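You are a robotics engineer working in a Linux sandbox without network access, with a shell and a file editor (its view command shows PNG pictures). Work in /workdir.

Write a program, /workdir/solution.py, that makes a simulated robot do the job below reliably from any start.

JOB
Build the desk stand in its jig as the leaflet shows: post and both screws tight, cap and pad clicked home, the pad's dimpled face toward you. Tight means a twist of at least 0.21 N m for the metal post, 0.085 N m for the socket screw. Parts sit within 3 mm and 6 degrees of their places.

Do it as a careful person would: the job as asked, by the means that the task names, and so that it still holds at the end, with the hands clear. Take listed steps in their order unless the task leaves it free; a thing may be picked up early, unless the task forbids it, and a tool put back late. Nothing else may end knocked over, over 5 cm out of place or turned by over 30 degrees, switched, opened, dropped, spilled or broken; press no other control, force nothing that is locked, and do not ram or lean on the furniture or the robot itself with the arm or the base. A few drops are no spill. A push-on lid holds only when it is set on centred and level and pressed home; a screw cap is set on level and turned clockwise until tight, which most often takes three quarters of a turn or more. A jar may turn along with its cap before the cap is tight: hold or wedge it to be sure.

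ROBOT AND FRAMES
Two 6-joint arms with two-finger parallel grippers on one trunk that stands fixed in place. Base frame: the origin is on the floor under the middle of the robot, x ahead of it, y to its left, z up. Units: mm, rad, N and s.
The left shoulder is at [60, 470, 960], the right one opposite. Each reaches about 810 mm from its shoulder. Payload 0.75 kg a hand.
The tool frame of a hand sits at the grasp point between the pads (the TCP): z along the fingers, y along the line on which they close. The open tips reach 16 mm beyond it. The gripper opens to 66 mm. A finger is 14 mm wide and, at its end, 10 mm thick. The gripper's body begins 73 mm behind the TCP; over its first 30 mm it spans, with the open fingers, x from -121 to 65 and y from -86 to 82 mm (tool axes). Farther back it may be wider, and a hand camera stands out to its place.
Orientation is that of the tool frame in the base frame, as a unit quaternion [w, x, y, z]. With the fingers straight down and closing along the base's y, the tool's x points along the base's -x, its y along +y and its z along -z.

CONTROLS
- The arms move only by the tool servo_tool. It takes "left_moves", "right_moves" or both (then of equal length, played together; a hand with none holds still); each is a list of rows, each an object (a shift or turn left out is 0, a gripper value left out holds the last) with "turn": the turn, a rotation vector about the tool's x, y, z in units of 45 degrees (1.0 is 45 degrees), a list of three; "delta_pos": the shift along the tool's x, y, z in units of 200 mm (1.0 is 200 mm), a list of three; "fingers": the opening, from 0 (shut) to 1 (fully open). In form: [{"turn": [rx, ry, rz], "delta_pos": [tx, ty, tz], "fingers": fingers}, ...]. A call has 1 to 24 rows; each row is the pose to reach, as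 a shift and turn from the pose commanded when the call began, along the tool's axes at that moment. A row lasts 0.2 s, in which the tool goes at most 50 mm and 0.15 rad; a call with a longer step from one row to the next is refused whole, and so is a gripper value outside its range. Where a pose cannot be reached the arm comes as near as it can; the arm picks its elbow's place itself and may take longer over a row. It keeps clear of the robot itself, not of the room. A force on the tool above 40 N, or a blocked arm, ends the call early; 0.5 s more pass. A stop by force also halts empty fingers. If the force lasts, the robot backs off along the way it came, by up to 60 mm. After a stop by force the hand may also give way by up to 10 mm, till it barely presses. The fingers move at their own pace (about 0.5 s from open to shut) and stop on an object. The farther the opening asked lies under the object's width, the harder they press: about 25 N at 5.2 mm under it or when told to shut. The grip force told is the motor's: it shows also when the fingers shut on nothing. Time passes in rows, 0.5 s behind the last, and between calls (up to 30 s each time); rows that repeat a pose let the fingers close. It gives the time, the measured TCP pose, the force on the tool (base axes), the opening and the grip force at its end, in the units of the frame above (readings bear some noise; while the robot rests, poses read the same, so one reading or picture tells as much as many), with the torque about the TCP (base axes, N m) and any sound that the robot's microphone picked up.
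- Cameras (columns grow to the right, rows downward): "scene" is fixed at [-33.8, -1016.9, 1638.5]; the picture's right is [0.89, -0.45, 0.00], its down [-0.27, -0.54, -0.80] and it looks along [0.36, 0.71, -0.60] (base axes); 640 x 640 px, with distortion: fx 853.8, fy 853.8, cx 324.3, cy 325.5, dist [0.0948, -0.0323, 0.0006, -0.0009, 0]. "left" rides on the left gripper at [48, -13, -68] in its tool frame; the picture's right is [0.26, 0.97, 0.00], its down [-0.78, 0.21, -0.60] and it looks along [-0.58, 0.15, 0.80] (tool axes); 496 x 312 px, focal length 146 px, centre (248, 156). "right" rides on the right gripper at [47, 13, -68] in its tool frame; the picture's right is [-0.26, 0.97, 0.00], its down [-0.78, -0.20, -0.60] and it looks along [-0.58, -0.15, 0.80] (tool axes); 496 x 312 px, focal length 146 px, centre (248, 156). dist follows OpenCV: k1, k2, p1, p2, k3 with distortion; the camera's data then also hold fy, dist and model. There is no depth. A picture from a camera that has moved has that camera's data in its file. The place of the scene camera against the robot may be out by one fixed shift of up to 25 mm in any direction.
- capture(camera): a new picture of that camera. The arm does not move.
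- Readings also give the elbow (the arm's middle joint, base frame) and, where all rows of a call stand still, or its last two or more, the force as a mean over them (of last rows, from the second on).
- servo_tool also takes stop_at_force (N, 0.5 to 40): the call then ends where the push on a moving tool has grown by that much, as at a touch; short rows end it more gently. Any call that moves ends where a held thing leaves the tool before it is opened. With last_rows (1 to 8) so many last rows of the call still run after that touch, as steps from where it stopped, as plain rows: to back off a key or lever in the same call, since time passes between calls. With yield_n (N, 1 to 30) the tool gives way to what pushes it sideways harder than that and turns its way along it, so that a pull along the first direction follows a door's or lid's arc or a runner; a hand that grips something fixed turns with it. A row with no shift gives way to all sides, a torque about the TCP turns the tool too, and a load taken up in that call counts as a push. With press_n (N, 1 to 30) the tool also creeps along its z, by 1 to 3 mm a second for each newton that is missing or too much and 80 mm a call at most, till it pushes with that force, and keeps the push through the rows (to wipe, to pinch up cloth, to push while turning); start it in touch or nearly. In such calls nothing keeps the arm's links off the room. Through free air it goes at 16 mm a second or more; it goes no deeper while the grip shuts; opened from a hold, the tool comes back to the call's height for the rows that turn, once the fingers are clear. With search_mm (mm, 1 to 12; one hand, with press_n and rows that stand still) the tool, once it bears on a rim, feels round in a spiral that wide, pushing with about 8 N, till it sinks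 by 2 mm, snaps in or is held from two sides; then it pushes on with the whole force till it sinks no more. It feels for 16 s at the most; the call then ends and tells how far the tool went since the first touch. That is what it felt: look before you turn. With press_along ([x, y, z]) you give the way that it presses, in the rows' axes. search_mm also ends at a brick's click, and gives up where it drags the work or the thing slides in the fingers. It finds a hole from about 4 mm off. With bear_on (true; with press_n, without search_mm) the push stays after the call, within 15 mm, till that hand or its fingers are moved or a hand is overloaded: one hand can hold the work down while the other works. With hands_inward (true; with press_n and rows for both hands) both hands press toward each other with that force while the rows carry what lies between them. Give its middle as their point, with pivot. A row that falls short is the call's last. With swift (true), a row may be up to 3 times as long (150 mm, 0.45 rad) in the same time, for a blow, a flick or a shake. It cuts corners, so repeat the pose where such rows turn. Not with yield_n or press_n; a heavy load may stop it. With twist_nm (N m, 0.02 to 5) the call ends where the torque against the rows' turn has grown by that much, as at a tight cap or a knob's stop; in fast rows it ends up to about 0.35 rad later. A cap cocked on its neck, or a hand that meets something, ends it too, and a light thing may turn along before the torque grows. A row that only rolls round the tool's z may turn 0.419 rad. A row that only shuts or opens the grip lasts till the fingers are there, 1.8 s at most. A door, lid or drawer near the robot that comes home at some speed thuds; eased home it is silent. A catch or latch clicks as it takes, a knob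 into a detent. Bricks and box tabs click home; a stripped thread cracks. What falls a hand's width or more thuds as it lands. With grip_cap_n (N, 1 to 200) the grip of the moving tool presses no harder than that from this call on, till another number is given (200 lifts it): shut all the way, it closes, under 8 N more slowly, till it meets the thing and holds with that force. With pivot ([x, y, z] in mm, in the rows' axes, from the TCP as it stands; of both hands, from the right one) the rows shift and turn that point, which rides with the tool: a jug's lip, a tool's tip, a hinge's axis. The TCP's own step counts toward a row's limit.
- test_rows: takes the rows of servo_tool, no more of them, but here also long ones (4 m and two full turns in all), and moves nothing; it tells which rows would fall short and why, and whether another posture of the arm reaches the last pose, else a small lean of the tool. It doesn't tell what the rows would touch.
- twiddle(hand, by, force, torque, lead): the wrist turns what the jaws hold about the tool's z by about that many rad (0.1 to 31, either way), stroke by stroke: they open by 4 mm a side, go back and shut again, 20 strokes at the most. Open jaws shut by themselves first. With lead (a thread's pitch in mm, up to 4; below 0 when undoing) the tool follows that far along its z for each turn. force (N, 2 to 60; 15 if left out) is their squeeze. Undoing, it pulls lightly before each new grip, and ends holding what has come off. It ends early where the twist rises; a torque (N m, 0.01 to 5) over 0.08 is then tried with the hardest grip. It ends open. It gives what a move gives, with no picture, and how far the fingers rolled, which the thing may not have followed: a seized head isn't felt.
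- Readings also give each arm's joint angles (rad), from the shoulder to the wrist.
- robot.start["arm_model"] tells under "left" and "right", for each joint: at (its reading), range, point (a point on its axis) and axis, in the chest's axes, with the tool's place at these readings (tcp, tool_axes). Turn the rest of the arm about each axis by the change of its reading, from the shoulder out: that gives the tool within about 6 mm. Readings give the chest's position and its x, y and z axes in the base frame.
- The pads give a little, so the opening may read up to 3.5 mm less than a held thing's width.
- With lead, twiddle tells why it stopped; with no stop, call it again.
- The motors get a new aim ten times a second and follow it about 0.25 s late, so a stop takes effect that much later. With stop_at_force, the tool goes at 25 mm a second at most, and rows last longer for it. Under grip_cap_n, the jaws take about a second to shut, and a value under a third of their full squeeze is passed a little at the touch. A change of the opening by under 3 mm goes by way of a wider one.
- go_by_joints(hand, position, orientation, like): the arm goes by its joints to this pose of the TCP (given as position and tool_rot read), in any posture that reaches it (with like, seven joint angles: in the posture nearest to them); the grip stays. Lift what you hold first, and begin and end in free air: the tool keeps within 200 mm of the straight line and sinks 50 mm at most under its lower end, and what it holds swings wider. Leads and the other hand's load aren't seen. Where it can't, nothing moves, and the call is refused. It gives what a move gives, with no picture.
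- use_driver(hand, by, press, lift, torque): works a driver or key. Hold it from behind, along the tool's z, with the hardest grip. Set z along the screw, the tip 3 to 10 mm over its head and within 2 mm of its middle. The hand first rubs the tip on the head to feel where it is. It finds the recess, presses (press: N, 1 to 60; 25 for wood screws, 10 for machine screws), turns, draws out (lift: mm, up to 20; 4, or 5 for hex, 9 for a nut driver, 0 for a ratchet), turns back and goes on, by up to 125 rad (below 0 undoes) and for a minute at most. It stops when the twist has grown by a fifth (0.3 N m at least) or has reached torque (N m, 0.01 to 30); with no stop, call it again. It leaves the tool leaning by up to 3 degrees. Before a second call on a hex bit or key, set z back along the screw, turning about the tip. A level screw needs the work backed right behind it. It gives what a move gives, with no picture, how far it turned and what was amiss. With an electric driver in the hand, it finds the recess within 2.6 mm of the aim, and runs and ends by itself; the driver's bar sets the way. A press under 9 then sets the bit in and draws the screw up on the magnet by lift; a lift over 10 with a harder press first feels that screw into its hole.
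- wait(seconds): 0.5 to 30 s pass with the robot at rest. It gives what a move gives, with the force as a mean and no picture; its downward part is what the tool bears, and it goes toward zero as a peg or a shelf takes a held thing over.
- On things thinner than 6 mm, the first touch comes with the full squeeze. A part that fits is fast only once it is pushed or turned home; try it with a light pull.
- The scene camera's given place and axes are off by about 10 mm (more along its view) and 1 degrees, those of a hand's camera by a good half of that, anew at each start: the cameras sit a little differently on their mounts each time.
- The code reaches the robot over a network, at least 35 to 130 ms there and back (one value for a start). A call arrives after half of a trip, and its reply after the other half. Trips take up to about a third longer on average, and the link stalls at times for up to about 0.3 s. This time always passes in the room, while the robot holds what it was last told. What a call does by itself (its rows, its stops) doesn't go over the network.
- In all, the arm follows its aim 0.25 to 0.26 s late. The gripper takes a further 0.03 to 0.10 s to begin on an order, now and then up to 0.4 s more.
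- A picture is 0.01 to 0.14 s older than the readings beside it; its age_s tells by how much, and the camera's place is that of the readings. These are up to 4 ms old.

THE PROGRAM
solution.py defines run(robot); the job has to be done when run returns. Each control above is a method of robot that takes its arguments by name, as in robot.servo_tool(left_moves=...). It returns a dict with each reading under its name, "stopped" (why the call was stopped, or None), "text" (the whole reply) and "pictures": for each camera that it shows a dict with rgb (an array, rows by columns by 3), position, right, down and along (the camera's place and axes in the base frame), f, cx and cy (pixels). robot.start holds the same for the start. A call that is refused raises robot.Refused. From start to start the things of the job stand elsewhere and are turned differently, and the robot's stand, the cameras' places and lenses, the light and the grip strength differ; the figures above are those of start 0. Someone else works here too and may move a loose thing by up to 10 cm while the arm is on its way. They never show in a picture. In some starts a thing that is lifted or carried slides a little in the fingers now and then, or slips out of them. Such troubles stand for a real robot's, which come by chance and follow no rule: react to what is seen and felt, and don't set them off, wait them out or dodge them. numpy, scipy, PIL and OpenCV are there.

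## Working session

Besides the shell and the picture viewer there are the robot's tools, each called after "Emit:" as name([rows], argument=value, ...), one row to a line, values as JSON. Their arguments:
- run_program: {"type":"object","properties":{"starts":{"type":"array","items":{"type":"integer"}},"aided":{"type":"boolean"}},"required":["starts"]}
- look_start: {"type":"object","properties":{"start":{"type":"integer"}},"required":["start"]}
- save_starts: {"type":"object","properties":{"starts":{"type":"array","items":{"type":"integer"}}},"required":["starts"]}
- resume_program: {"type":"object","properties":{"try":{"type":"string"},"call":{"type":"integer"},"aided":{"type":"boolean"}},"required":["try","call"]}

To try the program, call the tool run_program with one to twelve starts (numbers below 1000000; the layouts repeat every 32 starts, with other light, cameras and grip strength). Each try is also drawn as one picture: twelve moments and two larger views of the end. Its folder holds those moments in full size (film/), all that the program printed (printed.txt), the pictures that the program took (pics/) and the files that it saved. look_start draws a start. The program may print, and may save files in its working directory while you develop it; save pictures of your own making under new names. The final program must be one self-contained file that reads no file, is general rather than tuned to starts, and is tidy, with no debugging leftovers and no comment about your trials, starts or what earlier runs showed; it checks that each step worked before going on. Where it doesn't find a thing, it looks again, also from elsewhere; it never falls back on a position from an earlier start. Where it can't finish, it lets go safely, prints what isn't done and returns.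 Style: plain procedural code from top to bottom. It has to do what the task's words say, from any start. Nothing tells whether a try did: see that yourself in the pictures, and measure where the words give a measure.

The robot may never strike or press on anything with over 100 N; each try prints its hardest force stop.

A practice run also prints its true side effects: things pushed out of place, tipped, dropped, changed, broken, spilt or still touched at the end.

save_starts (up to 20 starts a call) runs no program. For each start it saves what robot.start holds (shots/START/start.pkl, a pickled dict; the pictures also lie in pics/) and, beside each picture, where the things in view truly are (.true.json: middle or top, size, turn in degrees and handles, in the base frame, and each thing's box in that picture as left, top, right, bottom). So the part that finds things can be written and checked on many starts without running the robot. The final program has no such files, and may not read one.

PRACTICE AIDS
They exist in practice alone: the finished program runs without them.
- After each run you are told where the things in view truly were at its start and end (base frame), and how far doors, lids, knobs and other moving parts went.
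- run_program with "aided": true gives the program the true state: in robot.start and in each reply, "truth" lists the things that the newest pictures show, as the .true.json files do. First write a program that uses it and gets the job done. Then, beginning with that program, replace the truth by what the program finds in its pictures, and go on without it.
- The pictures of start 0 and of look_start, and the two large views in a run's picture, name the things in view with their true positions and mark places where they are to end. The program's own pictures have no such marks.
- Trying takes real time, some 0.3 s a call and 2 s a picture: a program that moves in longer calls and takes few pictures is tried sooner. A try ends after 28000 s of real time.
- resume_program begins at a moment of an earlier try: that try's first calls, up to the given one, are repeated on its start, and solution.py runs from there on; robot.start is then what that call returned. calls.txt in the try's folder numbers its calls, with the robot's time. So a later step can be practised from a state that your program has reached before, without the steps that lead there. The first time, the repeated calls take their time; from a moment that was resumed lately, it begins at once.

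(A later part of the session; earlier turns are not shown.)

View /workdir/runs/003_start5/pics/000_scene.png

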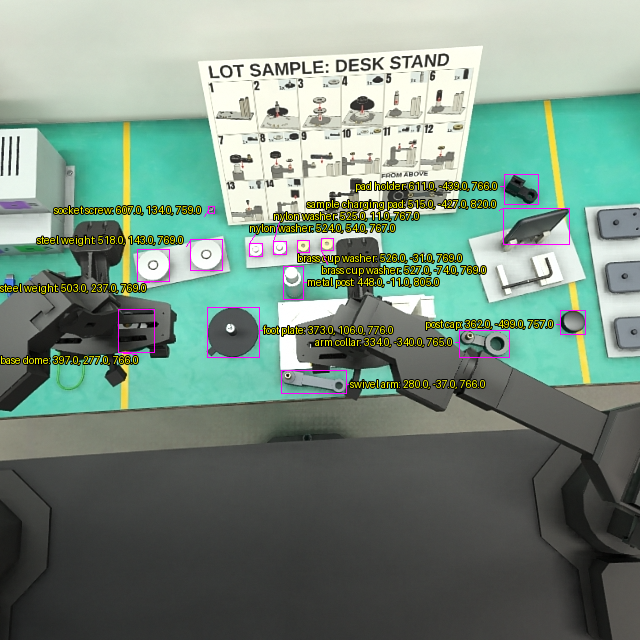

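```bash
cd /workdir; python3 -c "
import json,pickle,numpy as np
from collections import defaultdict
A=defaultdict(list)
for s in range(32):
    seen={}
    for c in ('scene','left','right'):
        for t in json.load(open(f'shots/{s}/pics/000_{c}.true.json'))['things']:
            seen[(t['name'],tuple(t['centre']))]=t
    for k,t in seen.items(): A[k[0]].append((s,t))
    st=pickle.load(open(f'shots/{s}/start.pkl','rb'))
    p=st['pictures']
    print(s,st['left_position'],st['right_position'],p['scene']['position'],p['scene']['rgb'].shape,p['scene']['f'],p['left']['f'],p['left']['rgb'].shape,p['right']['f'],st['chest position'],'dist' in p['left'])
for n,L in A.items():
    print(n,len(L))
    print('  ',' '.join(f\"{s}:({t['centre'][0]:.0f},{t['centre'][1]:.0f},{t['foot_top_z'][0]:.0f};{t['yaw']:.0f})\" for s,t in L))
    print('  sizes',set(tuple(t['size']) for s,t in L), set(t['tilt'] for s,t in L), set(k for s,t in L for k in t))
"

```

```text
0 [348.3, 231.2, 1088.8] [278.9, -74.7, 1098.9] [  -33.8 -1016.9  1638.5] (640, 640, 3) 853.8 145.9 (312, 496, 3) 145.9 [-0.1, -0.0, 960.0] False
1 [269.8, 103.6, 1083.6] [321.2, -145.7, 1035.6] [ -19.7  249.6 2116.2] (640, 640, 3) 855.1 145.9 (312, 496, 3) 145.9 [0.1, 0.1, 960.1] False
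2 [316.2, 274.4, 1134.4] [341.2, -87.9, 1034.8] [ 145.6 -740.7 1407.9] (640, 640, 3) 635.9 145.9 (312, 496, 3) 145.9 [0.0, 0.1, 960.0] False
3 [312.9, 162.7, 1035.8] [340.7, -88.1, 1034.6] [ -44.9 -961.2 1705.6] (640, 640, 3) 844.3 145.9 (312, 496, 3) 145.9 [0.0, 0.1, 960.2] False
4 [319.0, 151.9, 1036.2] [339.1, -95.4, 1035.0] [ 171.6  781.1 1121. ] (640, 640, 3) 647.2 145.9 (312, 496, 3) 145.9 [0.0, 0.0, 960.0] False
5 [301.5, 185.4, 1077.5] [269.6, -102.3, 1062.6] [ 142.8  -49.7 1849.4] (640, 640, 3) 627.0 145.9 (312, 496, 3) 145.9 [0.0, 0.1, 960.0] False
6 [276.0, 85.0, 1079.5] [363.4, -205.2, 1035.9] [ 137.6  369.3 1684.7] (640, 640, 3) 654.9 145.9 (312, 496, 3) 145.9 [-0.1, -0.1, 959.9] False
7 [263.6, 119.3, 1100.0] [336.9, -102.9, 1035.0] [  97.8 1067.2 1187.1] (640, 640, 3) 855.1 145.9 (312, 496, 3) 145.9 [-0.1, 0.1, 960.0] False
8 [322.2, 144.7, 1035.8] [331.9, -118.3, 1035.1] [ 158.4 -770.5 1500.9] (640, 640, 3) 592.1 145.9 (312, 496, 3) 145.9 [0.2, -0.1, 960.0] False
9 [276.1, 84.8, 1094.3] [352.9, -222.1, 1036.2] [  89.7  387.6 1655.9] (640, 640, 3) 696.4 145.9 (312, 496, 3) 145.9 [0.0, 0.2, 960.0] False
10 [272.0, 96.3, 1086.7] [336.9, -103.8, 1035.3] [ 191.8  -16.5 1807.9] (640, 640, 3) 623.6 145.9 (312, 496, 3) 145.9 [-0.0, 0.1, 960.0] False
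11 [327.8, 131.7, 1035.2] [326.3, -133.8, 1036.0] [ 209.4  -76.7 1822.2] (640, 640, 3) 589.6 145.9 (312, 496, 3) 145.9 [-0.1, -0.0, 960.0] False
12 [280.6, 67.2, 1087.9] [333.6, -250.4, 1069.8] [ -43.9 -115.6 2148.6] (640, 640, 3) 838.9 145.9 (312, 496, 3) 145.9 [-0.0, 0.0, 959.9] False
13 [280.6, 67.6, 1065.3] [345.4, -235.0, 1076.8] [  46.3 -773.1 1431.5] (640, 640, 3) 796.4 145.9 (312, 496, 3) 145.9 [0.0, 0.0, 960.1] False
14 [271.8, 96.9, 1065.5] [329.3, -126.6, 1035.3] [   86.7 -1126.8  1594.9] (640, 640, 3) 855.1 145.9 (312, 496, 3) 145.9 [0.0, -0.0, 960.0] False
15 [367.2, 199.1, 1036.3] [337.1, -102.3, 1035.3] [ 159.5  781.9 1409.8] (640, 640, 3) 721.6 145.9 (312, 496, 3) 145.9 [0.2, 0.1, 960.0] False
16 [383.9, 218.9, 1036.2] [344.1, -77.7, 1035.0] [ -12.    29.4 2137. ] (640, 640, 3) 855.1 145.9 (312, 496, 3) 145.9 [0.0, 0.1, 960.1] False
17 [265.6, 115.0, 1077.9] [308.9, -171.7, 1079.5] [  60.5 -935.6 1121.6] (640, 640, 3) 726.9 145.9 (312, 496, 3) 145.9 [0.0, 0.0, 959.9] False
18 [334.0, 113.4, 1035.5] [317.2, -155.1, 1036.5] [ 190.2  151.3 1798.8] (640, 640, 3) 659.1 145.9 (312, 496, 3) 145.9 [0.0, 0.2, 960.0] False
19 [344.4, 75.0, 1034.6] [356.7, -217.1, 1035.9] [  58.1 -164.2 1809. ] (640, 640, 3) 643.0 145.9 (312, 496, 3) 145.9 [-0.1, 0.1, 960.0] False
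20 [328.2, 129.7, 1035.3] [307.8, -172.7, 1093.5] [ 142.3 -819.  1394.4] (640, 640, 3) 640.3 145.9 (312, 496, 3) 145.9 [0.0, -0.0, 960.0] False
21 [348.0, 231.3, 1036.4] [338.6, -98.4, 1035.0] [  53.   102.5 1800.3] (640, 640, 3) 603.4 145.9 (312, 496, 3) 145.9 [-0.0, -0.2, 960.1] False
22 [269.7, 103.7, 1058.6] [331.0, -121.4, 1035.7] [ 159.2 -752.7 1436.6] (640, 640, 3) 675.9 145.9 (312, 496, 3) 145.9 [-0.0, -0.0, 960.1] False
23 [375.2, 265.7, 1036.5] [344.0, -76.3, 1034.6] [ 189.6 -722.2 1465.7] (640, 640, 3) 606.1 145.9 (312, 496, 3) 145.9 [0.0, -0.2, 959.9] False
24 [313.5, 163.1, 1036.2] [273.5, -92.7, 1084.0] [ 223.6 -199.  1812.8] (640, 640, 3) 509.7 145.9 (312, 496, 3) 145.9 [0.2, -0.1, 960.0] False
25 [319.9, 150.5, 1036.0] [313.4, -162.7, 1036.1] [  75.8 -927.6 1157.2] (640, 640, 3) 712.5 145.9 (312, 496, 3) 145.9 [-0.0, -0.0, 959.9] False
26 [327.3, 132.3, 1035.7] [381.2, -228.1, 1036.3] [  -84.6 -1397.   1809.6] (640, 640, 3) 855.1 145.9 (312, 496, 3) 145.9 [0.0, 0.1, 960.0] False
27 [281.7, 60.7, 1075.1] [292.3, -199.6, 1129.4] [  96.7 -364.8 1790.9] (640, 640, 3) 552.2 145.9 (312, 496, 3) 145.9 [-0.3, 0.1, 960.2] False
28 [275.5, 86.6, 1069.2] [300.8, -185.7, 1124.8] [  75.4   88.2 1813.6] (640, 640, 3) 727.4 145.9 (312, 496, 3) 145.9 [-0.1, -0.0, 960.2] False
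29 [291.9, 199.4, 1104.9] [334.1, -111.8, 1035.0] [ 147.4 -276.4 1876.7] (640, 640, 3) 534.4 145.9 (312, 496, 3) 145.9 [-0.0, -0.3, 960.1] False
30 [352.6, 222.9, 1036.4] [341.5, -86.0, 1034.6] [ 132.  -716.9 1545.5] (640, 640, 3) 572.1 145.9 (312, 496, 3) 145.9 [0.1, 0.0, 959.9] False
31 [359.0, 212.7, 1036.4] [343.8, -76.1, 1034.5] [ -13.1 -697.3 1943.3] (640, 640, 3) 824.3 145.9 (312, 496, 3) 145.9 [-0.0, -0.0, 960.0] False
foot plate 32
   0:(363,71,750;0) 1:(339,169,750;-68) 2:(341,238,750;0) 3:(317,69,750;-61) 4:(353,133,750;-74) 5:(373,106,750;-140) 6:(386,150,750;108) 7:(389,122,750;-66) 8:(357,172,750;-85) 9:(364,118,750;141) 10:(405,108,750;-74) 11:(414,86,750;-79) 12:(309,89,750;-147) 13:(373,36,750;-37) 14:(399,103,750;-70) 15:(385,124,750;39) 16:(365,155,750;-70) 17:(369,82,750;-176) 18:(367,81,750;121) 19:(331,141,750;92) 20:(356,104,750;0) 21:(350,236,750;-79) 22:(388,115,750;-72) 23:(383,204,750;-74) 24:(414,147,750;-48) 25:(306,37,750;-14) 26:(360,90,750;95) 27:(333,50,750;-68) 28:(338,48,750;16) 29:(354,167,750;102) 30:(396,128,750;50) 31:(366,198,750;-90)
  sizes {(90.0, 102.0, 52.0)} {0} {'box', 'foot_top_z', 'yaw', 'centre', 'name', 'size', 'tilt'}
steel weight 64
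   0:(525,226,766;-91) 0:(522,131,766;-91) 1:(465,275,766;-90) 1:(465,180,766;-90) 2:(465,325,766;-90) 2:(465,230,766;-90) 3:(478,196,766;-88) 3:(481,101,766;-88) 4:(465,225,766;-90) 4:(465,130,766;-90) 5:(503,237,766;-81) 5:(518,143,766;-81) 6:(515,225,766;-90) 6:(515,130,766;-90) 7:(515,225,766;-90) 7:(515,130,766;-90) 8:(470,276,766;-87) 8:(476,182,766;-87) 9:(502,241,766;-78) 9:(522,149,766;-78) 10:(522,235,766;-86) 10:(528,140,766;-86) 11:(584,234,766;-91) 11:(582,139,766;-91) 12:(491,230,766;-120) 12:(443,148,766;-120) 13:(516,189,766;-85) 13:(525,94,766;-85) 14:(530,259,766;-81) 14:(545,165,766;-81) 15:(525,275,766;-65) 15:(566,189,766;-65) 16:(525,279,766;-95) 16:(516,184,766;-95) 17:(519,196,766;-88) 17:(522,101,766;-88) 18:(517,227,766;-90) 18:(517,132,766;-90) 19:(442,209,766;-80) 19:(459,116,766;-80) 20:(522,242,766;-88) 20:(525,147,766;-88) 21:(492,329,766;-91) 21:(490,234,766;-91) 22:(524,225,766;-87) 22:(529,130,766;-87) 23:(527,328,766;-102) 23:(507,235,766;-102) 24:(542,245,766;-92) 24:(539,150,766;-92) 25:(453,211,766;-108) 25:(423,121,766;-108) 26:(481,191,766;-89) 26:(482,96,766;-89) 27:(465,175,766;-90) 27:(465,80,766;-90) 28:(476,179,766;-101) 28:(458,86,766;-101) 29:(465,275,766;-90) 29:(465,180,766;-90) 30:(515,225,766;-90) 30:(515,130,766;-90) 31:(491,271,766;-91) 31:(490,176,766;-91)
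  sizes {(56.0, 56.0, 6.0)} {0} {'box', 'foot_top_z', 'yaw', 'centre', 'name', 'size', 'tilt'}
base dome 32
   0:(404,213,750;24) 1:(330,329,750;-5) 2:(326,367,750;-160) 3:(362,226,750;138) 4:(299,304,750;90) 5:(397,277,750;-178) 6:(396,295,750;-10) 7:(393,259,750;74) 8:(353,291,750;170) 9:(375,268,750;-155) 10:(404,269,750;-99) 11:(384,263,750;-55) 12:(323,249,750;16) 13:(399,222,750;-2) 14:(388,231,750;-88) 15:(405,290,750;-80) 16:(341,301,750;-65) 17:(386,212,750;173) 18:(398,276,750;-135) 19:(662,180,750;92) 20:(324,241,750;-98) 21:(374,389,750;72) 22:(389,269,750;102) 23:(377,366,750;5) 24:(406,279,750;0) 25:(316,227,750;91) 26:(366,284,750;74) 27:(317,218,750;-171) 28:(338,205,750;-115) 29:(332,303,750;-149) 30:(391,301,750;-178) 31:(359,318,750;24)
  sizes {(90.0, 90.0, 33.0)} {0} {'box', 'foot_top_z', 'yaw', 'centre', 'name', 'size', 'tilt'}
grip sleeve 32
   0:(627,192,750;33) 1:(551,328,750;-49) 2:(658,308,750;169) 3:(666,180,750;-136) 4:(546,228,750;110) 5:(545,329,750;-69) 6:(634,235,750;101) 7:(678,235,750;163) 8:(671,318,750;124) 9:(647,176,750;-55) 10:(652,262,750;140) 11:(501,237,750;-37) 12:(640,169,750;105) 13:(700,145,750;-47) 14:(685,111,750;-142) 15:(706,227,750;-151) 16:(653,266,750;4) 17:(616,188,750;170) 18:(565,313,750;-169) 19:(557,161,750;-9) 20:(657,214,750;80) 21:(625,396,750;-42) 22:(726,273,750;-154) 23:(687,262,750;-112) 24:(686,278,750;99) 25:(453,17,750;85) 26:(745,172,750;-110) 27:(573,87,750;-140) 28:(606,219,750;107) 29:(648,337,750;-121) 30:(629,277,750;-164) 31:(534,357,750;86)
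  sizes {(40.0, 40.0, 80.0)} {0} {'box', 'foot_top_z', 'yaw', 'centre', 'name', 'size', 'tilt'}
arm collar 32
   0:(376,-308,750;-114) 1:(641,-362,750;5) 2:(292,-222,750;-48) 3:(296,-354,750;-107) 4:(281,-231,750;91) 5:(334,-340,750;72) 6:(385,-343,750;3) 7:(365,-419,750;81) 8:(334,-277,750;-149) 9:(362,-392,750;-29) 10:(351,-291,750;-36) 11:(359,-339,750;124) 12:(284,-380,750;77) 13:(349,-351,750;-16) 14:(389,-361,750;-146) 15:(426,-376,750;27) 16:(305,-275,750;-87) 17:(324,-362,750;49) 18:(352,-315,750;51) 19:(518,-290,750;-118) 20:(330,-341,750;-79) 21:(283,-145,750;76) 22:(352,-310,750;18) 23:(475,-145,750;41) 24:(371,-261,750;167) 25:(302,-321,750;120) 26:(334,-280,750;107) 27:(533,-292,750;178) 28:(319,-376,750;-63) 29:(453,-68,750;-113) 30:(407,-370,750;45) 31:(319,-339,750;22)
  sizes {(83.0, 42.0, 30.0)} {0} {'box', 'foot_top_z', 'yaw', 'centre', 'name', 'size', 'tilt'}
swivel arm 32
   0:(553,-270,750;162) 1:(343,-348,750;-75) 2:(379,-274,750;-106) 3:(279,-94,750;77) 4:(355,-372,750;-76) 5:(280,-37,750;77) 6:(403,-501,750;9) 7:(432,-322,750;-82) 8:(665,-375,750;-56) 9:(701,-393,750;-36) 10:(445,-382,750;-93) 11:(459,-369,750;-88) 12:(379,-349,750;-127) 13:(429,-406,750;-86) 14:(474,-337,750;-92) 15:(578,-201,750;147) 16:(424,-343,750;92) 17:(450,-306,750;-161) 18:(452,-435,750;96) 19:(288,-380,750;-89) 20:(389,-397,750;-93) 21:(412,-236,750;96) 22:(446,-345,750;98) 23:(389,-267,750;-74) 24:(400,-361,750;-129) 25:(522,-259,750;176) 26:(403,-362,750;-93) 27:(388,-435,750;-93) 28:(396,-410,750;-93) 29:(646,-427,750;71) 30:(545,-231,750;22) 31:(416,-280,750;-92)
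  sizes {(113.0, 24.0, 32.0)} {0} {'box', 'foot_top_z', 'yaw', 'centre', 'name', 'size', 'tilt'}
pad holder 31
   0:(461,-293,750;103) 1:(349,-254,750;178) 2:(318,-407,750;-24) 3:(324,-482,750;-161) 4:(451,-173,750;96) 5:(611,-439,750;56) 6:(535,-287,750;94) 7:(563,-254,750;-105) 8:(504,-161,750;11) 9:(351,-502,750;-59) 10:(574,-255,750;-166) 11:(536,-269,750;27) 12:(649,-388,750;150) 13:(664,-437,750;54) 14:(535,-246,750;71) 15:(734,-374,750;79) 16:(343,-444,750;-37) 17:(391,-499,750;116) 18:(671,-385,750;56) 19:(414,-507,750;-96) 20:(462,-265,750;34) 21:(332,-394,750;-130) 22:(349,-440,750;-124) 23:(374,-405,750;-148) 24:(567,-294,750;84) 25:(306,-475,750;-36) 26:(599,-235,750;76) 27:(324,-558,750;-26) 29:(320,-247,750;-179) 30:(748,-332,750;98) 31:(506,-205,750;-87)
  sizes {(58.0, 24.0, 32.0)} {0} {'box', 'foot_top_z', 'yaw', 'centre', 'name', 'size', 'tilt'}
nylon washer 63
   0:(558,54,766;-90) 0:(558,11,766;-90) 1:(522,11,766;-98) 2:(507,136,766;-86) 2:(511,94,766;-86) 3:(543,-61,766;-95) 3:(539,-104,766;-95) 4:(538,53,766;-90) 4:(538,10,766;-90) 5:(524,54,766;-89) 5:(525,11,766;-89) 6:(545,58,766;-88) 6:(546,15,766;-88) 7:(546,36,766;-89) 7:(546,-7,766;-89) 8:(520,105,766;-90) 8:(520,62,766;-90) 9:(520,55,766;-90) 9:(520,12,766;-90) 10:(572,58,766;-97) 10:(567,16,766;-97) 11:(531,25,766;-81) 11:(538,-18,766;-81) 12:(481,-27,766;-77) 12:(490,-69,766;-77) 13:(566,-20,766;-92) 13:(565,-63,766;-92) 14:(553,44,766;-97) 14:(548,1,766;-97) 15:(591,99,766;-96) 15:(587,56,766;-96) 16:(493,88,766;-84) 16:(498,45,766;-84) 17:(546,0,766;-91) 17:(546,-43,766;-91) 18:(524,17,766;-77) 18:(533,-25,766;-77) 19:(531,30,766;-86) 19:(535,-13,766;-86) 20:(534,48,766;-97) 20:(528,5,766;-97) 21:(517,91,766;-92) 21:(515,48,766;-92) 22:(573,44,766;-85) 22:(577,1,766;-85) 23:(520,155,766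;-90) 23:(520,112,766;-90) 24:(571,32,766;-92) 24:(570,-11,766;-92) 25:(539,20,766;-89) 25:(539,-23,766;-89) 26:(570,55,766;-90) 26:(570,12,766;-90) 27:(517,-8,766;-91) 27:(516,-51,766;-91) 28:(487,-15,766;-87) 28:(489,-58,766;-87) 29:(535,65,766;-88) 29:(537,22,766;-88) 30:(570,55,766;-90) 30:(570,12,766;-90) 31:(527,74,766;-95) 31:(523,31,766;-95)
  sizes {(24.0, 24.0, 2.0)} {0} {'box', 'foot_top_z', 'yaw', 'centre', 'name', 'size', 'tilt'}
brass cup washer 64
   0:(558,-32,766;-90) 0:(558,-75,766;-90) 1:(516,-31,766;-98) 1:(510,-74,766;-98) 2:(514,51,766;-86) 2:(517,8,766;-86) 3:(535,-147,766;-95) 3:(531,-190,766;-95) 4:(538,-33,766;-90) 4:(537,-76,766;-90) 5:(526,-31,766;-89) 5:(527,-74,766;-89) 6:(547,-28,766;-88) 6:(548,-71,766;-88) 7:(547,-50,766;-89) 7:(548,-93,766;-89) 8:(520,19,766;-90) 8:(520,-24,766;-90) 9:(520,-31,766;-90) 9:(520,-74,766;-90) 10:(561,-27,766;-97) 10:(556,-70,766;-97) 11:(544,-60,766;-81) 11:(551,-103,766;-81) 12:(500,-111,766;-77) 12:(509,-153,766;-77) 13:(564,-106,766;-92) 13:(563,-149,766;-92) 14:(543,-41,766;-97) 14:(537,-84,766;-97) 15:(582,13,766;-96) 15:(578,-30,766;-96) 16:(502,3,766;-84) 16:(507,-40,766;-84) 17:(545,-86,766;-91) 17:(544,-129,766;-91) 18:(543,-67,766;-77) 18:(552,-109,766;-77) 19:(538,-56,766;-86) 19:(541,-99,766;-86) 20:(523,-37,766;-97) 20:(517,-80,766;-97) 21:(514,5,766;-92) 21:(512,-38,766;-92) 22:(582,-42,766;-85) 22:(586,-84,766;-85) 23:(520,69,766;-90) 23:(520,26,766;-90) 24:(569,-54,766;-92) 24:(568,-97,766;-92) 25:(540,-66,766;-89) 25:(541,-109,766;-89) 26:(570,-31,766;-90) 26:(570,-74,766;-90) 27:(516,-94,766;-91) 27:(515,-137,766;-91) 28:(491,-101,766;-87) 28:(493,-144,766;-87) 29:(538,-21,766;-88) 29:(539,-64,766;-88) 30:(570,-31,766;-90) 30:(570,-74,766;-90) 31:(519,-11,766;-95) 31:(515,-54,766;-95)
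  sizes {(22.0, 22.0, 6.0)} {0} {'box', 'foot_top_z', 'yaw', 'centre', 'name', 'size', 'tilt'}
metal post 32
   0:(445,314,750;137) 1:(456,114,750;-79) 2:(595,266,750;74) 3:(561,263,750;8) 4:(606,216,750;-1) 5:(448,-11,750;-169) 6:(641,171,750;-132) 7:(605,235,750;22) 8:(606,186,750;-72) 9:(451,-50,750;-148) 10:(611,174,750;-154) 11:(664,143,750;-6) 12:(282,-36,750;107) 13:(624,118,750;28) 14:(365,312,750;-91) 15:(463,379,750;95) 16:(275,43,750;35) 17:(440,-11,750;29) 18:(640,217,750;-23) 19:(279,-110,750;163) 20:(655,132,750;111) 21:(452,155,750;92) 22:(487,317,750;-72) 23:(670,385,750;16) 24:(707,195,750;51) 25:(632,240,750;169) 26:(630,186,750;-47) 27:(556,205,750;86) 28:(617,125,750;-114) 29:(534,267,750;165) 30:(544,304,750;124) 31:(602,223,750;29)
  sizes {(32.0, 32.0, 111.0)} {0} {'box', 'foot_top_z', 'yaw', 'centre', 'name', 'size', 'tilt'}
post cap 32
   0:(432,-410,750;-170) 1:(309,-455,750;-96) 2:(298,-320,750;-35) 3:(394,-341,750;-92) 4:(375,-492,750;37) 5:(362,-499,750;-129) 6:(336,-417,750;24) 7:(371,-295,750;18) 8:(364,-372,750;55) 9:(537,-246,750;-39) 10:(369,-484,750;93) 11:(452,-471,750;-126) 12:(378,-492,750;101) 13:(425,-519,750;-74) 14:(395,-471,750;13) 15:(317,-323,750;-55) 16:(480,-202,750;30) 17:(308,-523,750;-68) 18:(378,-488,750;16) 19:(393,-386,750;-11) 20:(300,-476,750;-177) 21:(309,-276,750;-96) 22:(519,-257,750;-17) 23:(288,-266,750;-175) 24:(390,-469,750;-103) 25:(314,-410,750;-14) 26:(356,-490,750;-91) 27:(304,-439,750;2) 28:(628,-495,750;-124) 29:(306,-429,750;-18) 30:(343,-501,750;151) 31:(325,-443,750;-40)
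  sizes {(39.0, 39.0, 15.0)} {0} {'box', 'foot_top_z', 'yaw', 'centre', 'name', 'size', 'tilt'}
sample charging pad 32
   0:(585,-443,759;-91) 1:(550,-345,759;-90) 2:(523,-266,759;-91) 3:(551,-434,759;-89) 4:(542,-437,759;-87) 5:(515,-427,759;-79) 6:(601,-436,759;-85) 7:(579,-420,759;-87) 8:(538,-367,759;-91) 9:(524,-402,759;-93) 10:(587,-409,759;-93) 11:(638,-430,759;-92) 12:(544,-403,759;-91) 13:(577,-486,759;-94) 14:(600,-395,759;-90) 15:(593,-354,759;-91) 16:(550,-345,759;-90) 17:(541,-454,759;-95) 18:(592,-398,759;-86) 19:(550,-445,759;-90) 20:(532,-419,759;-87) 21:(559,-329,759;-83) 22:(592,-397,759;-93) 23:(550,-295,759;-90) 24:(610,-438,759;-89) 25:(521,-401,759;-75) 26:(587,-392,759;-86) 27:(528,-464,759;-89) 28:(538,-399,759;-100) 29:(495,-353,759;-124) 30:(598,-393,759;-91) 31:(548,-355,759;-93)
  sizes {(86.0, 8.0, 123.0)} {0} {'box', 'foot_top_z', 'yaw', 'centre', 'name', 'size', 'tilt'}
socket screw 32
   0:(596,127,750;-139) 1:(524,-226,750;-45) 1:(266,40,750;51) 2:(345,21,758;-142) 3:(566,106,750;-64) 4:(350,-9,758;-100) 5:(607,134,750;12) 6:(533,-233,750;78) 7:(472,-4,758;137) 8:(327,-5,758;-138) 11:(619,-153,750;72) 12:(405,-109,758;-2) 13:(354,-427,750;161) 14:(618,27,750;97) 15:(363,-234,750;8) 16:(583,225,750;3) 17:(299,59,750;126) 18:(398,-116,758;-173) 19:(332,-90,758;77) 20:(567,-227,750;-82) 21:(361,62,758;21) 22:(498,-110,750;-168) 23:(307,-178,750;-162) 24:(319,-162,750;-38) 25:(390,-203,758;-99) 26:(526,-249,750;-12) 27:(411,-331,750;25) 28:(560,-245,750;15) 28:(340,-60,758;-84) 29:(514,121,750;-31) 30:(481,23,750;128) 31:(382,-60,758;105)
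  sizes {(10.0, 10.0, 18.0)} {0} {'box', 'foot_top_z', 'yaw', 'centre', 'name', 'size', 'tilt'}
hex key 1
   9:(463,-381,768;-93)
  sizes {(95.0, 36.0, 5.0)} {0} {'handles', 'foot_top_z', 'box', 'yaw', 'centre', 'name', 'size', 'tilt'}
fastener board 1
   10:(559,-46,750;-97)
  sizes {(250.0, 60.0, 22.0)} {0} {'box', 'foot_top_z', 'yaw', 'centre', 'name', 'size', 'tilt'}
```

```bash
cd /workdir; cat > solution.py <<'EOF'
import numpy as np, time, os, pickle
from scipy.spatial.transform import Rotation as Rot
def quat(R):
    q=Rot.from_matrix(R).as_quat(); return [float(q[3]),float(q[0]),float(q[1]),float(q[2])]
DOWN=np.diag([-1.,1,-1])
def run(robot):
    print(os.getcwd(), os.listdir('.'), os.path.exists('/workdir/shots'), os.cpu_count())
    print([m for m in dir(robot) if not m.startswith('_')])
    print(robot.start.keys())
    print(robot.start.get('truth'))
    t=time.time()
    r=robot.servo_tool(left_moves=[{'delta_pos':[0,0.2*(i+1),0]} for i in range(4)])
    print(time.time()-t, r['text'], r.keys(), r['pictures'].keys())
    for p,pitch in [((560,-60,960),0),((600,40,940),0),((600,-60,940),0),((600,-160,940),0),((570,40,880),0),((570,-60,880),0),((570,-160,880),0)]:
        R=Rot.from_euler('y',-pitch,degrees=True).as_matrix()@DOWN
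        t=time.time()
        try:
            r=robot.go_by_joints(hand='right',position=list(map(float,p)),orientation=quat(R))
            print(time.time()-t,p,r['text'])
        except robot.Refused as e:
            print('refused',e)
        t=time.time()
        r=robot.capture(camera='right')
        print(time.time()-t,r['text'],r.keys())
EOF
```

```text
(no output)
```

Emit:
run_program(starts=[0], aided=true)

```text
start 0: the program ran to its end; ended at 3 s after 15 calls; force stops 0; side effects: none; picture: runs/004_start0/film.png
truly, at the start (base frame, mm): foot plate middle [363.0, 71.0, 776.0], turned 0.0 degrees; steel weight middle [525.0, 226.0, 769.0], turned -91.0 degrees; steel weight middle [522.0, 131.0, 769.0], turned -91.0 degrees; base dome middle [404.0, 213.0, 766.0], turned 24.0 degrees; grip sleeve middle [627.0, 192.0, 790.0], turned 33.0 degrees; arm collar middle [376.0, -308.0, 765.0], turned -114.0 degrees; swivel arm middle [553.0, -270.0, 766.0], turned 162.0 degrees; pad holder middle [461.0, -293.0, 766.0], turned 103.0 degrees; nylon washer middle [558.0, 54.0, 767.0], turned -90.0 degrees; brass cup washer middle [558.0, -32.0, 769.0], turned -90.0 degrees; nylon washer middle [558.0, 11.0, 767.0], turned -90.0 degrees; brass cup washer middle [558.0, -75.0, 769.0], turned -90.0 degrees; metal post middle [445.0, 314.0, 805.0], turned 137.0 degrees; post cap middle [432.0, -410.0, 757.0], turned -170.0 degrees; sample charging pad middle [585.0, -443.0, 820.0], turned -91.0 degrees; socket screw middle [596.0, 127.0, 759.0], turned -139.0 degrees
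truly, at the end (base frame, mm): foot plate middle [363.0, 71.0, 776.0], turned 0.0 degrees; steel weight middle [525.0, 226.0, 769.0], turned -91.0 degrees; steel weight middle [522.0, 131.0, 769.0], turned -91.0 degrees; base dome middle [404.0, 213.0, 766.0], turned 24.0 degrees; grip sleeve middle [627.0, 192.0, 790.0], turned 33.0 degrees; arm collar middle [376.0, -308.0, 765.0], turned -114.0 degrees; swivel arm middle [553.0, -270.0, 766.0], turned 162.0 degrees; pad holder middle [461.0, -293.0, 766.0], turned 103.0 degrees; nylon washer middle [558.0, 54.0, 767.0], turned -90.0 degrees; brass cup washer middle [558.0, -32.0, 769.0], turned -90.0 degrees; nylon washer middle [558.0, 11.0, 767.0], turned -90.0 degrees; brass cup washer middle [558.0, -75.0, 769.0], turned -90.0 degrees; metal post middle [445.0, 314.0, 805.0], turned 137.0 degrees; post cap middle [432.0, -410.0, 757.0], turned -170.0 degrees; sample charging pad middle [585.0, -443.0, 820.0], turned -91.0 degrees; socket screw middle [596.0, 127.0, 759.0], turned -139.0 degrees
], 'yaw': -170.0, 'tilt': 0, 'foot_top_z': [750.0, 765.0]}, {'name': 'sample charging pad', 'centre': [585.0, -443.0, 820.0], 'size': [86.0, 8.0, 123.0], 'yaw': -91.0, 'tilt': 0, 'foot_top_z': [759.0, 882.0]}, {'name': 'socket screw', 'centre': [596.0, 127.0, 759.0], 'size': [10.0, 10.0, 18.0], 'yaw': -139.0, 'tilt': 0, 'foot_top_z': [750.0, 768.0]}]
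0.6557173728942871 time: 1.4
left_position: [349.7, 391.5, 1089.6]
left_tool_rot: [-0.009, 0.0, 1.0, 0.003]
left_force: [6.5, -1.7, 3.4]
left_moment: [-0.02, 0.18, -0.02]
left_finger_gap: 65.9
left_gripper_force: 0.1
left_joint angles: [0.265, -0.18, 0.0, 1.672, -0.002, 1.67, 0.265]
left_elbow: [64.6, 467.2, 1265.6]
right_position: [278.8, -74.9, 1099.0]
right_tool_rot: [-0.004, -0.003, 1.0, -0.007]
right_force: [-1.0, -3.6, -3.0]
right_moment: [0.14, -0.09, -0.03]
right_finger_gap: 65.9
right_gripper_force: 0.1
right_joint angles: [1.065, 0.379, 0.0, 0.915, 0.002, 1.864, 1.059]
right_elbow: [142.0, -325.6, 1217.5]
left joints allow a turn about the tool's z of: [3.316, -2.793]
chest position: [-0.1, -0.0, 960.0]
chest axes: [[1.0, 0.0, 0.0], [0.0, 1.0, 0.0], [0.0, 0.0, 1.0]] dict_keys(['stopped', 'text', 'time', 'left_position', 'left_tool_rot', 'left_force', 'left_moment', 'left_finger_gap', 'left_gripper_force', 'left_joint angles', 'left_elbow', 'right_position', 'right_tool_rot', 'right_force', 'right_moment', 'right_finger_gap', 'right_gripper_force', 'right_joint angles', 'right_elbow', "left joints allow a turn about the tool's z of", 'chest position', 'chest axes', 'truth', 'pictures']) dict_keys([])
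refused it found no way there; nothing moved
0.5979397296905518 taken dict_keys(['stopped', 'text', 'taken', 'truth', 'pictures'])
refused it found no way there; nothing moved
0.46230506896972656 taken dict_keys(['stopped', 'text', 'taken', 'truth', 'pictures'])
refused it found no way there; nothing moved
0.445781946182251 taken dict_keys(['stopped', 'text', 'taken', 'truth', 'pictures'])
refused it found no way there; nothing moved
0.35987186431884766 taken dict_keys(['stopped', 'text', 'taken', 'truth', 'pictures'])
refused it found no way there; nothing moved
0.36395859718322754 taken dict_keys(['stopped', 'text', 'taken', 'truth', 'pictures'])
refused it found no way there; nothing moved
0.353226900100708 taken dict_keys(['stopped', 'text', 'taken', 'truth', 'pictures'])
refused it found no way there; nothing moved
0.3548004627227783 taken dict_keys(['stopped', 'text', 'taken', 'truth', 'pictures'])
```

```bash
cd /workdir; ls -R runs/004_start0 | head -50; head -c 1500 runs/004_start0/printed.txt; echo; cat runs/004_start0/calls.txt | cut -c1-200; cat runs/004_start0/pics/*true.json | head -c 600
```

```text
runs/004_start0:
calls.txt
film
film.png
pics
printed.txt
solution.py

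runs/004_start0/film:
00_0s.png
01_0s.png
02_0s.png
03_0s.png
04_0s.png
05_0s.png
06_3s.png
07_3s.png
08_3s.png
09_3s.png
10_3s.png
11_3s.png

runs/004_start0/pics:
000_left.json
000_left.png
000_right.json
000_right.png
000_scene.json
000_scene.png
003_right.json
003_right.png
005_right.json
005_right.png
007_right.json
007_right.png
009_right.json
009_right.png
011_right.json
011_right.png
013_right.json
013_right.png
015_right.json
015_right.png
/workdir/runs/004_start0 ['.link', 'solution.py', 'printed.txt', 'pics'] True 2
['Refused', 'start']
dict_keys(['stopped', 'text', 'time', 'left_position', 'left_tool_rot', 'left_force', 'left_moment', 'left_finger_gap', 'left_gripper_force', 'left_joint angles', 'left_elbow', 'right_position', 'right_tool_rot', 'right_force', 'right_moment', 'right_finger_gap', 'right_gripper_force', 'right_joint angles', 'right_elbow', 'chest position', 'chest axes', 'truth', 'pictures', 'arm_model'])
[{'name': 'foot plate', 'centre': [363.0, 71.0, 776.0], 'size': [90.0, 102.0, 52.0], 'yaw': 0.0, 'tilt': 0, 'foot_top_z': [750.0, 802.0]}, {'name': 'steel weight', 'centre': [525.0, 226.0, 769.0], 'size': [56.0, 56.0, 6.0], 'yaw': -91.0, 'tilt': 0, 'foot_top_z': [766.0, 772.0]}, {'name': 'steel weight', 'centre': [522.0, 131.0, 769.0], 'size': [56.0, 56.0, 6.0], 'yaw': -91.0, 'tilt': 0, 'foot_top_z': [766.0, 772.0]}, {'name': 'base dome', 'centre': [404.0, 213.0, 766.0], 'size': [90.0, 90.0, 33.0], 'yaw': 24.0, 'tilt': 0, 'foot_top_z': [750.0, 783.0]}, {'name': 'grip sleeve', 'centre': [627.0, 192.0, 790.0], 'size': [40.0, 40.0, 80.0], 'yaw': 33.0, 'tilt': 0, 'foot_top_z': [750.0, 830.0]}, {'name': 'arm collar', 'centre': [376.0, -308.0, 765.0], 'size': [83.0, 42.0, 30.0], 'yaw': -114.0, 'tilt': 0, 'foot_top_z': [750.0, 781.0]}, {'name': 'swivel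 arm', 'centre': [553.0, -270.0, 766.0], 'size': [113.0, 24.0, 32.0], 'yaw': 162.0, 'tilt': 0, 'foot_top_z': [750.0, 782.0]}, {'name': 'pad holder', 'c
1 1.4 s servo_tool
2 1.6 s capture
3 1.8 s capture
4 2.0 s capture
5 2.2 s capture
6 2.4 s capture
7 2.6 s capture
8 2.8 s capturecat: 'runs/004_start0/pics/*true.json': No such file or directory
```

```bash
cd /workdir; cat > dev.py <<'EOF'
import numpy as np, cv2, json, pickle
from PIL import Image
from scipy.spatial.transform import Rotation as Rot
def load(s): return pickle.load(open(f'/workdir/shots/{s}/start.pkl','rb'))
def truth(s):
    seen={}
    for c in ('scene','left','right'):
        for t in json.load(open(f'/workdir/shots/{s}/pics/000_{c}.true.json'))['things']:
            seen[(t['name'],tuple(t['centre']))]=t
    return list(seen.values())
def ray(p,u,v):
    K=np.array([[p['f'],0,p['cx']],[0,p.get('fy',p['f']),p['cy']],[0,0,1.]])
    x=cv2.undistortPoints(np.array([[[u,v]]],float),K,np.array(p.get('dist',[0,0,0,0,0.]),float))[0,0]
    return np.array(p['right'])*x[0]+np.array(p['down'])*x[1]+np.array(p['along'])
def hit(p,u,v,z):
    d=ray(p,u,v); o=np.array(p['position']); return o+d*(z-o[2])/d[2]
def pic(path):
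    p=json.load(open(path.replace('.png','.json')))
    for k in ('position','right','down','along'): p[k]=np.array(p[k])
    p['rgb']=np.array(Image.open(path).convert('RGB')); return p
def sheet(ims,cols,out,scale=1,labels=None):
    ims=[np.array(Image.open(i).convert('RGB')) if isinstance(i,str) else i for i in ims]
    ims=[cv2.resize(i,None,fx=scale,fy=scale,interpolation=cv2.INTER_CUBIC if scale>=1 else cv2.INTER_AREA) for i in ims]
    h=max(i.shape[0] for i in ims); w=max(i.shape[1] for i in ims)
    rows=-(-len(ims)//cols); W=np.zeros((rows*h,cols*w,3),np.uint8)
    for k,i in enumerate(ims):
        if i.ndim==2: i=np.dstack([i]*3)
        W[k//cols*h:k//cols*h+i.shape[0],k%cols*w:k%cols*w+i.shape[1]]=i
        if labels: cv2.putText(W,str(labels[k]),(k%cols*w+4,k//cols*h+16),0,0.55,(255,60,60),2)
    Image.fromarray(W).save(out)
EOF
python3 -c "
from dev import *
p=load(0)['pictures']['scene']
c=lambda x,y:(200+x/3.5,200+y/3.5)
for n,(x,y,z) in dict(lbl=(650,350,750),lbr=(1135,862,750),j1=(183,563,758),j2=(420,497,758),j3=(680,835,758),j4=(425,928,758),tower=(505,865,758),foot=(157,497,753),screw=(447,487,750),key=(1065,1170,770),cap=(798,1140,765)).items():
    print(n,hit(p,*c(x,y),z).round())
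sheet([load(s)['pictures'][c]['rgb'] for s in range(1,7) for c in ('left','right')],4,'v/a.png')
"
```

```text
lbl [623.  49. 750.]
lbr [ 620. -357.  750.]
j1 [340. -11. 758.]
j2 [459. -16. 758.]
j3 [ 455. -267.  758.]
j4 [ 338. -266.  758.]
tower [ 382. -250.  758.]
foot [350.  46. 753.]
screw [479.  -6. 750.]
key [ 487. -485.  770.]
cap [ 410. -428.  765.]
```

View /workdir/v/a.png

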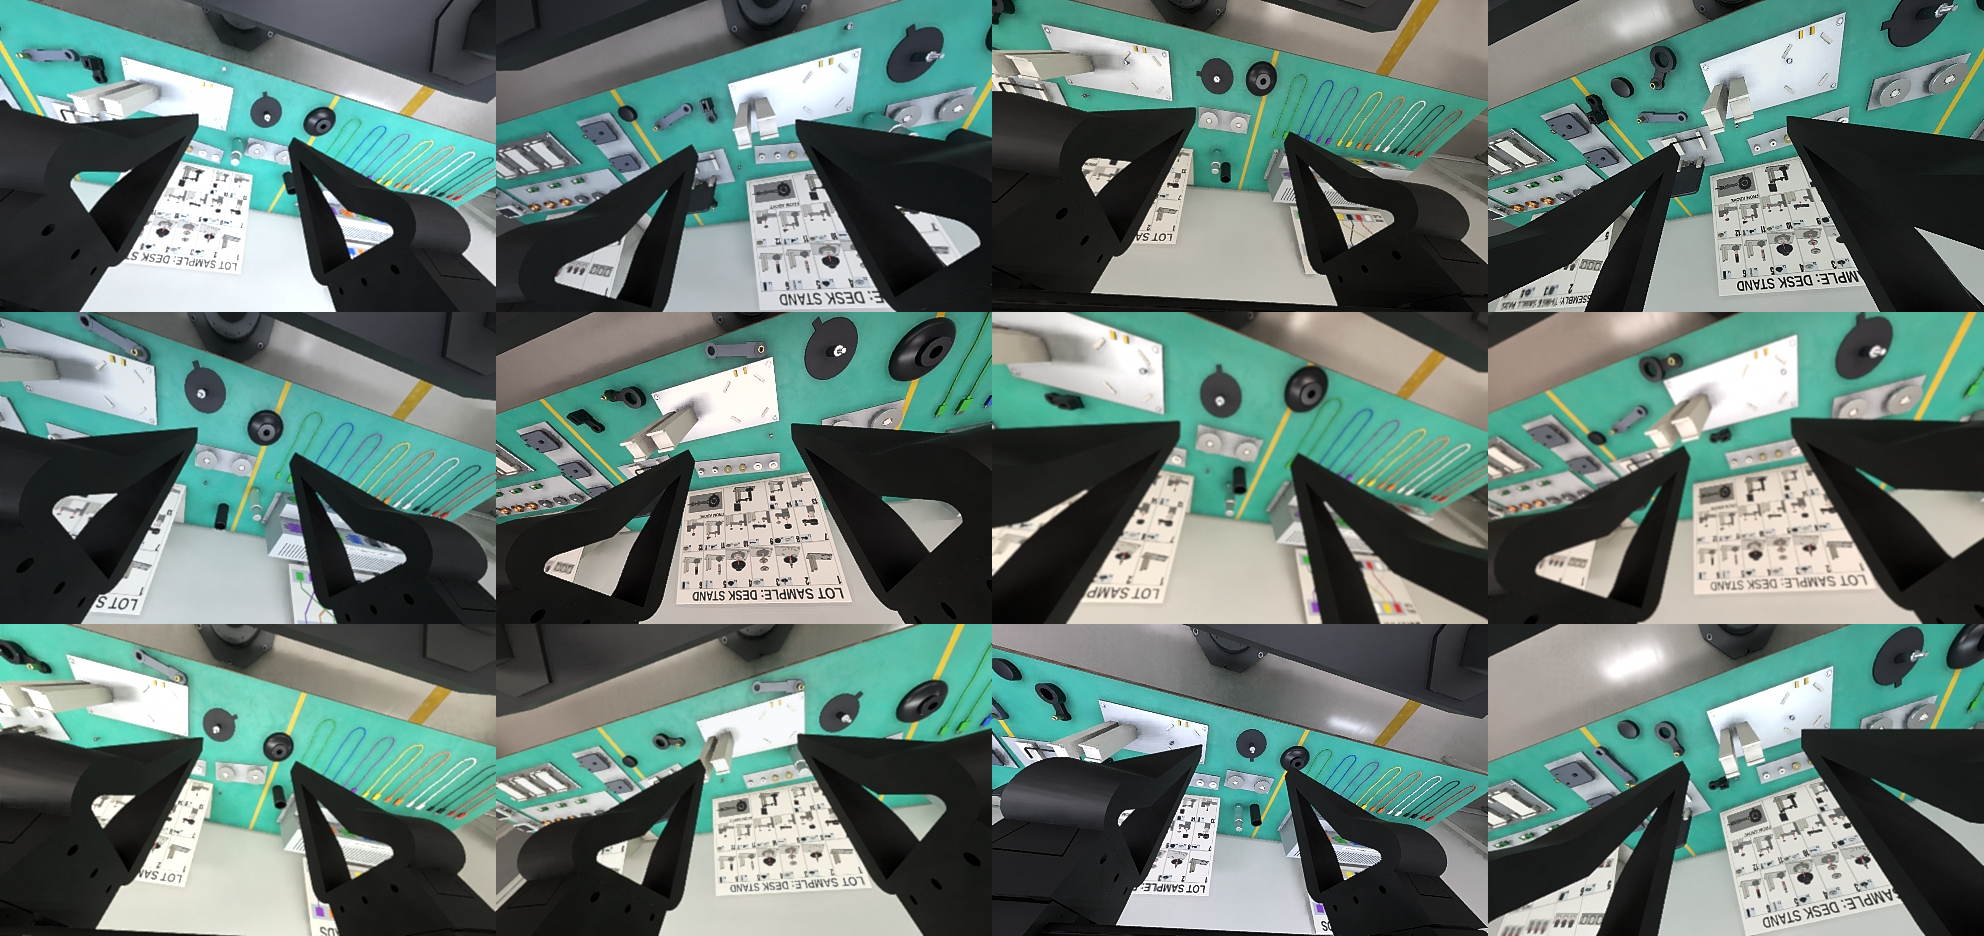

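```bash
cd /workdir; cat > ex.py <<'EOF'
import numpy as np, time, os, pickle
from scipy.spatial.transform import Rotation as Rot
DOWN=np.diag([-1.,1,-1])
SH={'left':np.array([60,470,960.]),'right':np.array([60,-470,960.])}
def quat(R):
    q=Rot.from_matrix(R).as_quat(); return [float(q[3]),float(q[0]),float(q[1]),float(q[2])]
def mat(q): return Rot.from_quat([q[1],q[2],q[3],q[0]]).as_matrix()
def ori(head,tilt,lean=None):
    if lean is None: return Rot.from_euler('z',head,degrees=True).as_matrix()@Rot.from_euler('y',-tilt,degrees=True).as_matrix()@DOWN
    a=np.radians(lean); ax=np.array([np.sin(a),-np.cos(a),0])
    return Rot.from_rotvec(ax*np.radians(tilt)).as_matrix()@Rot.from_euler('z',head,degrees=True).as_matrix()@DOWN
def reach(h,p,R): return np.linalg.norm(np.array(p)-200*R[:,2]-SH[h])
class X:
    def __init__(s,robot):
        s.robot=robot; s.r=robot.start; s.log=[]; s.n=0
        s.cmd={h:s.pose(h) for h in SH}
    def pose(s,h): return np.array(s.r[h+'_position']),mat(s.r[h+'_tool_rot'])
    def call(s,name,**k):
        r=getattr(s.robot,name)(**k)
        if 'time' in r: s.r=r
        if r['stopped']: print('STOP',name,r['stopped'])
        return r
    def move(s,h,p,R=None,fingers=None,step=45,hold=0,**k):
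        p=np.array(p,float)
        while True:
            p0,R0=s.cmd[h]
            if R is None: R=R0
            d=R0.T@(p-p0); w=Rot.from_matrix(R0.T@R).as_rotvec()
            n=max(1,int(np.ceil(max(np.linalg.norm(d)/step,np.linalg.norm(w)/0.14))))
            m=min(n,24-hold)
            rows=[{'delta_pos':list(d*(i+1)/n/200),'turn':list(w*(i+1)/n/(np.pi/4))} for i in range(m)]
            if fingers is not None:
                for q in rows: q['fingers']=fingers
            rows+=[rows[-1]]*hold
            r=s.call('servo_tool',**{h+'_moves':rows},**k)
            s.cmd[h]=(p0+R0@d*m/n,R0@Rot.from_rotvec(w*m/n).as_matrix())
            if r['stopped']: s.cmd[h]=s.pose(h); return r
            if m==n: return r
    def err(s,h):
        p,R=s.pose(h); return (p-s.cmd[h][0]).round(1),np.degrees(Rot.from_matrix(R@s.cmd[h][1].T).as_rotvec()).round(2)
    def snap(s,h,tag=''):
        r=s.robot.capture(camera=h); p=r['pictures'][h]
        s.log.append(dict(tag=tag,cam=h,pic=p,read={k:v for k,v in s.r.items() if k not in('pictures','text')},truth=r.get('truth'),cmd=dict(s.cmd)))
        return p
    def save(s): pickle.dump(s.log,open('log.pkl','wb'))
EOF
cat > solution.py <<'EOF'
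import sys; sys.path.insert(0,'/workdir')
from ex import *
def run(robot):
    x=X(robot)
    x.move('left',(340,420,1090))
    for z,xx in ((1000,650),(920,615),(850,580)):
      for y in (-290,-210,-130,-50,20):
        p=(xx,y,z); R=ori(10,50 if z>860 else 35)
        if z==850 and y<-250: continue
        if z==850: p=(xx,y,870)
        print(p,reach('right',p,R).round())
        x.move('right',p,R)
        print(x.err('right'),x.r['right_force'],x.r['right_joint angles'])
        x.snap('right')
      x.move('right',(xx-50,0,1000)); x.move('right',(xx-50,-280,1000))
    x.save()
EOF
```

```text
(no output)
```

Emit:
run_program(starts=[0], aided=true)

```text
start 0: the program ran to its end; ended at 30 s after 35 calls; force stops 0; side effects: none; picture: runs/005_start0/film.png
truly, at the start (base frame, mm): foot plate middle [363.0, 71.0, 776.0], turned 0.0 degrees; steel weight middle [525.0, 226.0, 769.0], turned -91.0 degrees; steel weight middle [522.0, 131.0, 769.0], turned -91.0 degrees; base dome middle [404.0, 213.0, 766.0], turned 24.0 degrees; grip sleeve middle [627.0, 192.0, 790.0], turned 33.0 degrees; arm collar middle [376.0, -308.0, 765.0], turned -114.0 degrees; swivel arm middle [553.0, -270.0, 766.0], turned 162.0 degrees; pad holder middle [461.0, -293.0, 766.0], turned 103.0 degrees; nylon washer middle [558.0, 54.0, 767.0], turned -90.0 degrees; brass cup washer middle [558.0, -32.0, 769.0], turned -90.0 degrees; nylon washer middle [558.0, 11.0, 767.0], turned -90.0 degrees; brass cup washer middle [558.0, -75.0, 769.0], turned -90.0 degrees; metal post middle [445.0, 314.0, 805.0], turned 137.0 degrees; post cap middle [432.0, -410.0, 757.0], turned -170.0 degrees; sample charging pad middle [585.0, -443.0, 820.0], turned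 -91.0 degrees; socket screw middle [596.0, 127.0, 759.0], turned -139.0 degrees
truly, at the end (base frame, mm): foot plate middle [363.0, 71.0, 776.0], turned 0.0 degrees; steel weight middle [525.0, 226.0, 769.0], turned -91.0 degrees; steel weight middle [522.0, 131.0, 769.0], turned -91.0 degrees; base dome middle [404.0, 213.0, 766.0], turned 24.0 degrees; grip sleeve middle [627.0, 192.0, 790.0], turned 33.0 degrees; arm collar middle [376.0, -308.0, 765.0], turned -114.0 degrees; swivel arm middle [553.0, -270.0, 766.0], turned 162.0 degrees; pad holder middle [461.0, -293.0, 766.0], turned 103.0 degrees; nylon washer middle [558.0, 54.0, 767.0], turned -90.0 degrees; brass cup washer middle [558.0, -32.0, 769.0], turned -90.0 degrees; nylon washer middle [558.0, 11.0, 767.0], turned -90.0 degrees; brass cup washer middle [558.0, -75.0, 769.0], turned -90.0 degrees; metal post middle [445.0, 314.0, 805.0], turned 137.0 degrees; post cap middle [432.0, -410.0, 757.0], turned -170.0 degrees; sample charging pad middle [585.0, -443.0, 820.0], turned -91.0 degrees; socket screw middle [497.0, 27.0, 759.0], turned -169.0 degrees
(650, -290, 1000) 495.0
(array([-3.3, -5.7, -3.8]), array([ 0.41,  1.18, -0.51])) [-8.4, -2.5, -0.5] [0.326, 0.412, 0.0, 1.442, -0.264, 0.454, 0.353]
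(650, -210, 1000) 525.0
(array([-4. ,  1.3, -3.1]), array([0.66, 0.94, 0.35])) [-7.9, -5.2, -1.0] [0.489, 0.525, 0.0, 1.255, -0.424, 0.567, 0.578]
(650, -130, 1000) 565.0
(array([-4.7,  2.2, -2.8]), array([0.35, 1.02, 0.46])) [-9.1, -6.2, -0.8] [0.623, 0.7, 0.0, 0.949, -0.485, 0.745, 0.674]
(650, -50, 1000) 613.0
(array([ -0.8, -12.3,  -1.8]), array([ 0.27,  0.65, -0.1 ])) [-2.4, -1.8, 1.2] [0.714, 1.079, 0.0, 0.225, -0.452, 1.094, 0.595]
(650, 20, 1000) 660.0
(array([ -1.6, -81. ,  -2. ]), array([0.22, 0.65, 0.  ])) [-0.7, -1.7, 1.8] [0.716, 1.084, 0.0, 0.216, -0.45, 1.098, 0.593]
(615, -290, 920) 441.0
(array([ -1.2, -76.9,   1.4]), array([0.89, 0.09, 0.29])) [1.0, 0.5, 3.1] [0.18, 0.365, 0.0, 1.806, 0.108, 0.096, -0.096]
(615, -210, 920) 475.0
(array([ -7.6, -75.3,  -0.1]), array([1.12, 0.47, 0.29])) [-5.8, -3.5, 3.1] [0.372, 0.412, 0.0, 1.73, -0.761, 0.192, 0.892]
(615, -130, 920) 519.0
(array([ -7.9, -77. ,   0.2]), array([0.76, 0.44, 0.5 ])) [-5.9, -3.5, 1.8] [0.531, 0.508, 0.0, 1.564, -0.845, 0.342, 1.056]
(615, -50, 920) 571.0
(array([ -9.3, -77.6,  -2. ]), array([0.57, 0.31, 0.4 ])) [-7.4, -5.7, 0.1] [0.668, 0.648, 0.0, 1.321, -0.812, 0.504, 1.082]
(615, 20, 920) 621.0
(array([ -8. , -76.5,  -2.9]), array([0.42, 0.25, 0.46])) [-7.8, -7.3, -0.7] [0.77, 0.833, 0.0, 0.981, -0.723, 0.686, 1.011]
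(580, -210, 870) 478.0
(array([ -6.2, -81.1,  -4. ]), array([0.72, 0.38, 0.22])) [-6.2, -1.6, -0.1] [0.37, 0.459, 0.0, 1.726, -0.276, 0.372, 0.422]
(580, -130, 870) 523.0
(array([ -6.4, -78.4,  -3.1]), array([0.65, 0.37, 0.44])) [-6.3, -3.6, 0.8] [0.536, 0.557, 0.0, 1.545, -0.403, 0.496, 0.661]
(580, -50, 870) 575.0
(array([ -6.2, -79.7,  -3. ]), array([0.49, 0.47, 0.51])) [-6.5, -6.0, 1.1] [0.668, 0.696, 0.0, 1.288, -0.438, 0.653, 0.77]
(580, 20, 870) 626.0
(array([ -7.9, -79.4,  -0.7]), array([0.23, 0.19, 0.67])) [-8.2, -8.2, 1.3] [0.771, 0.869, 0.0, 0.953, -0.431, 0.841, 0.798]
```

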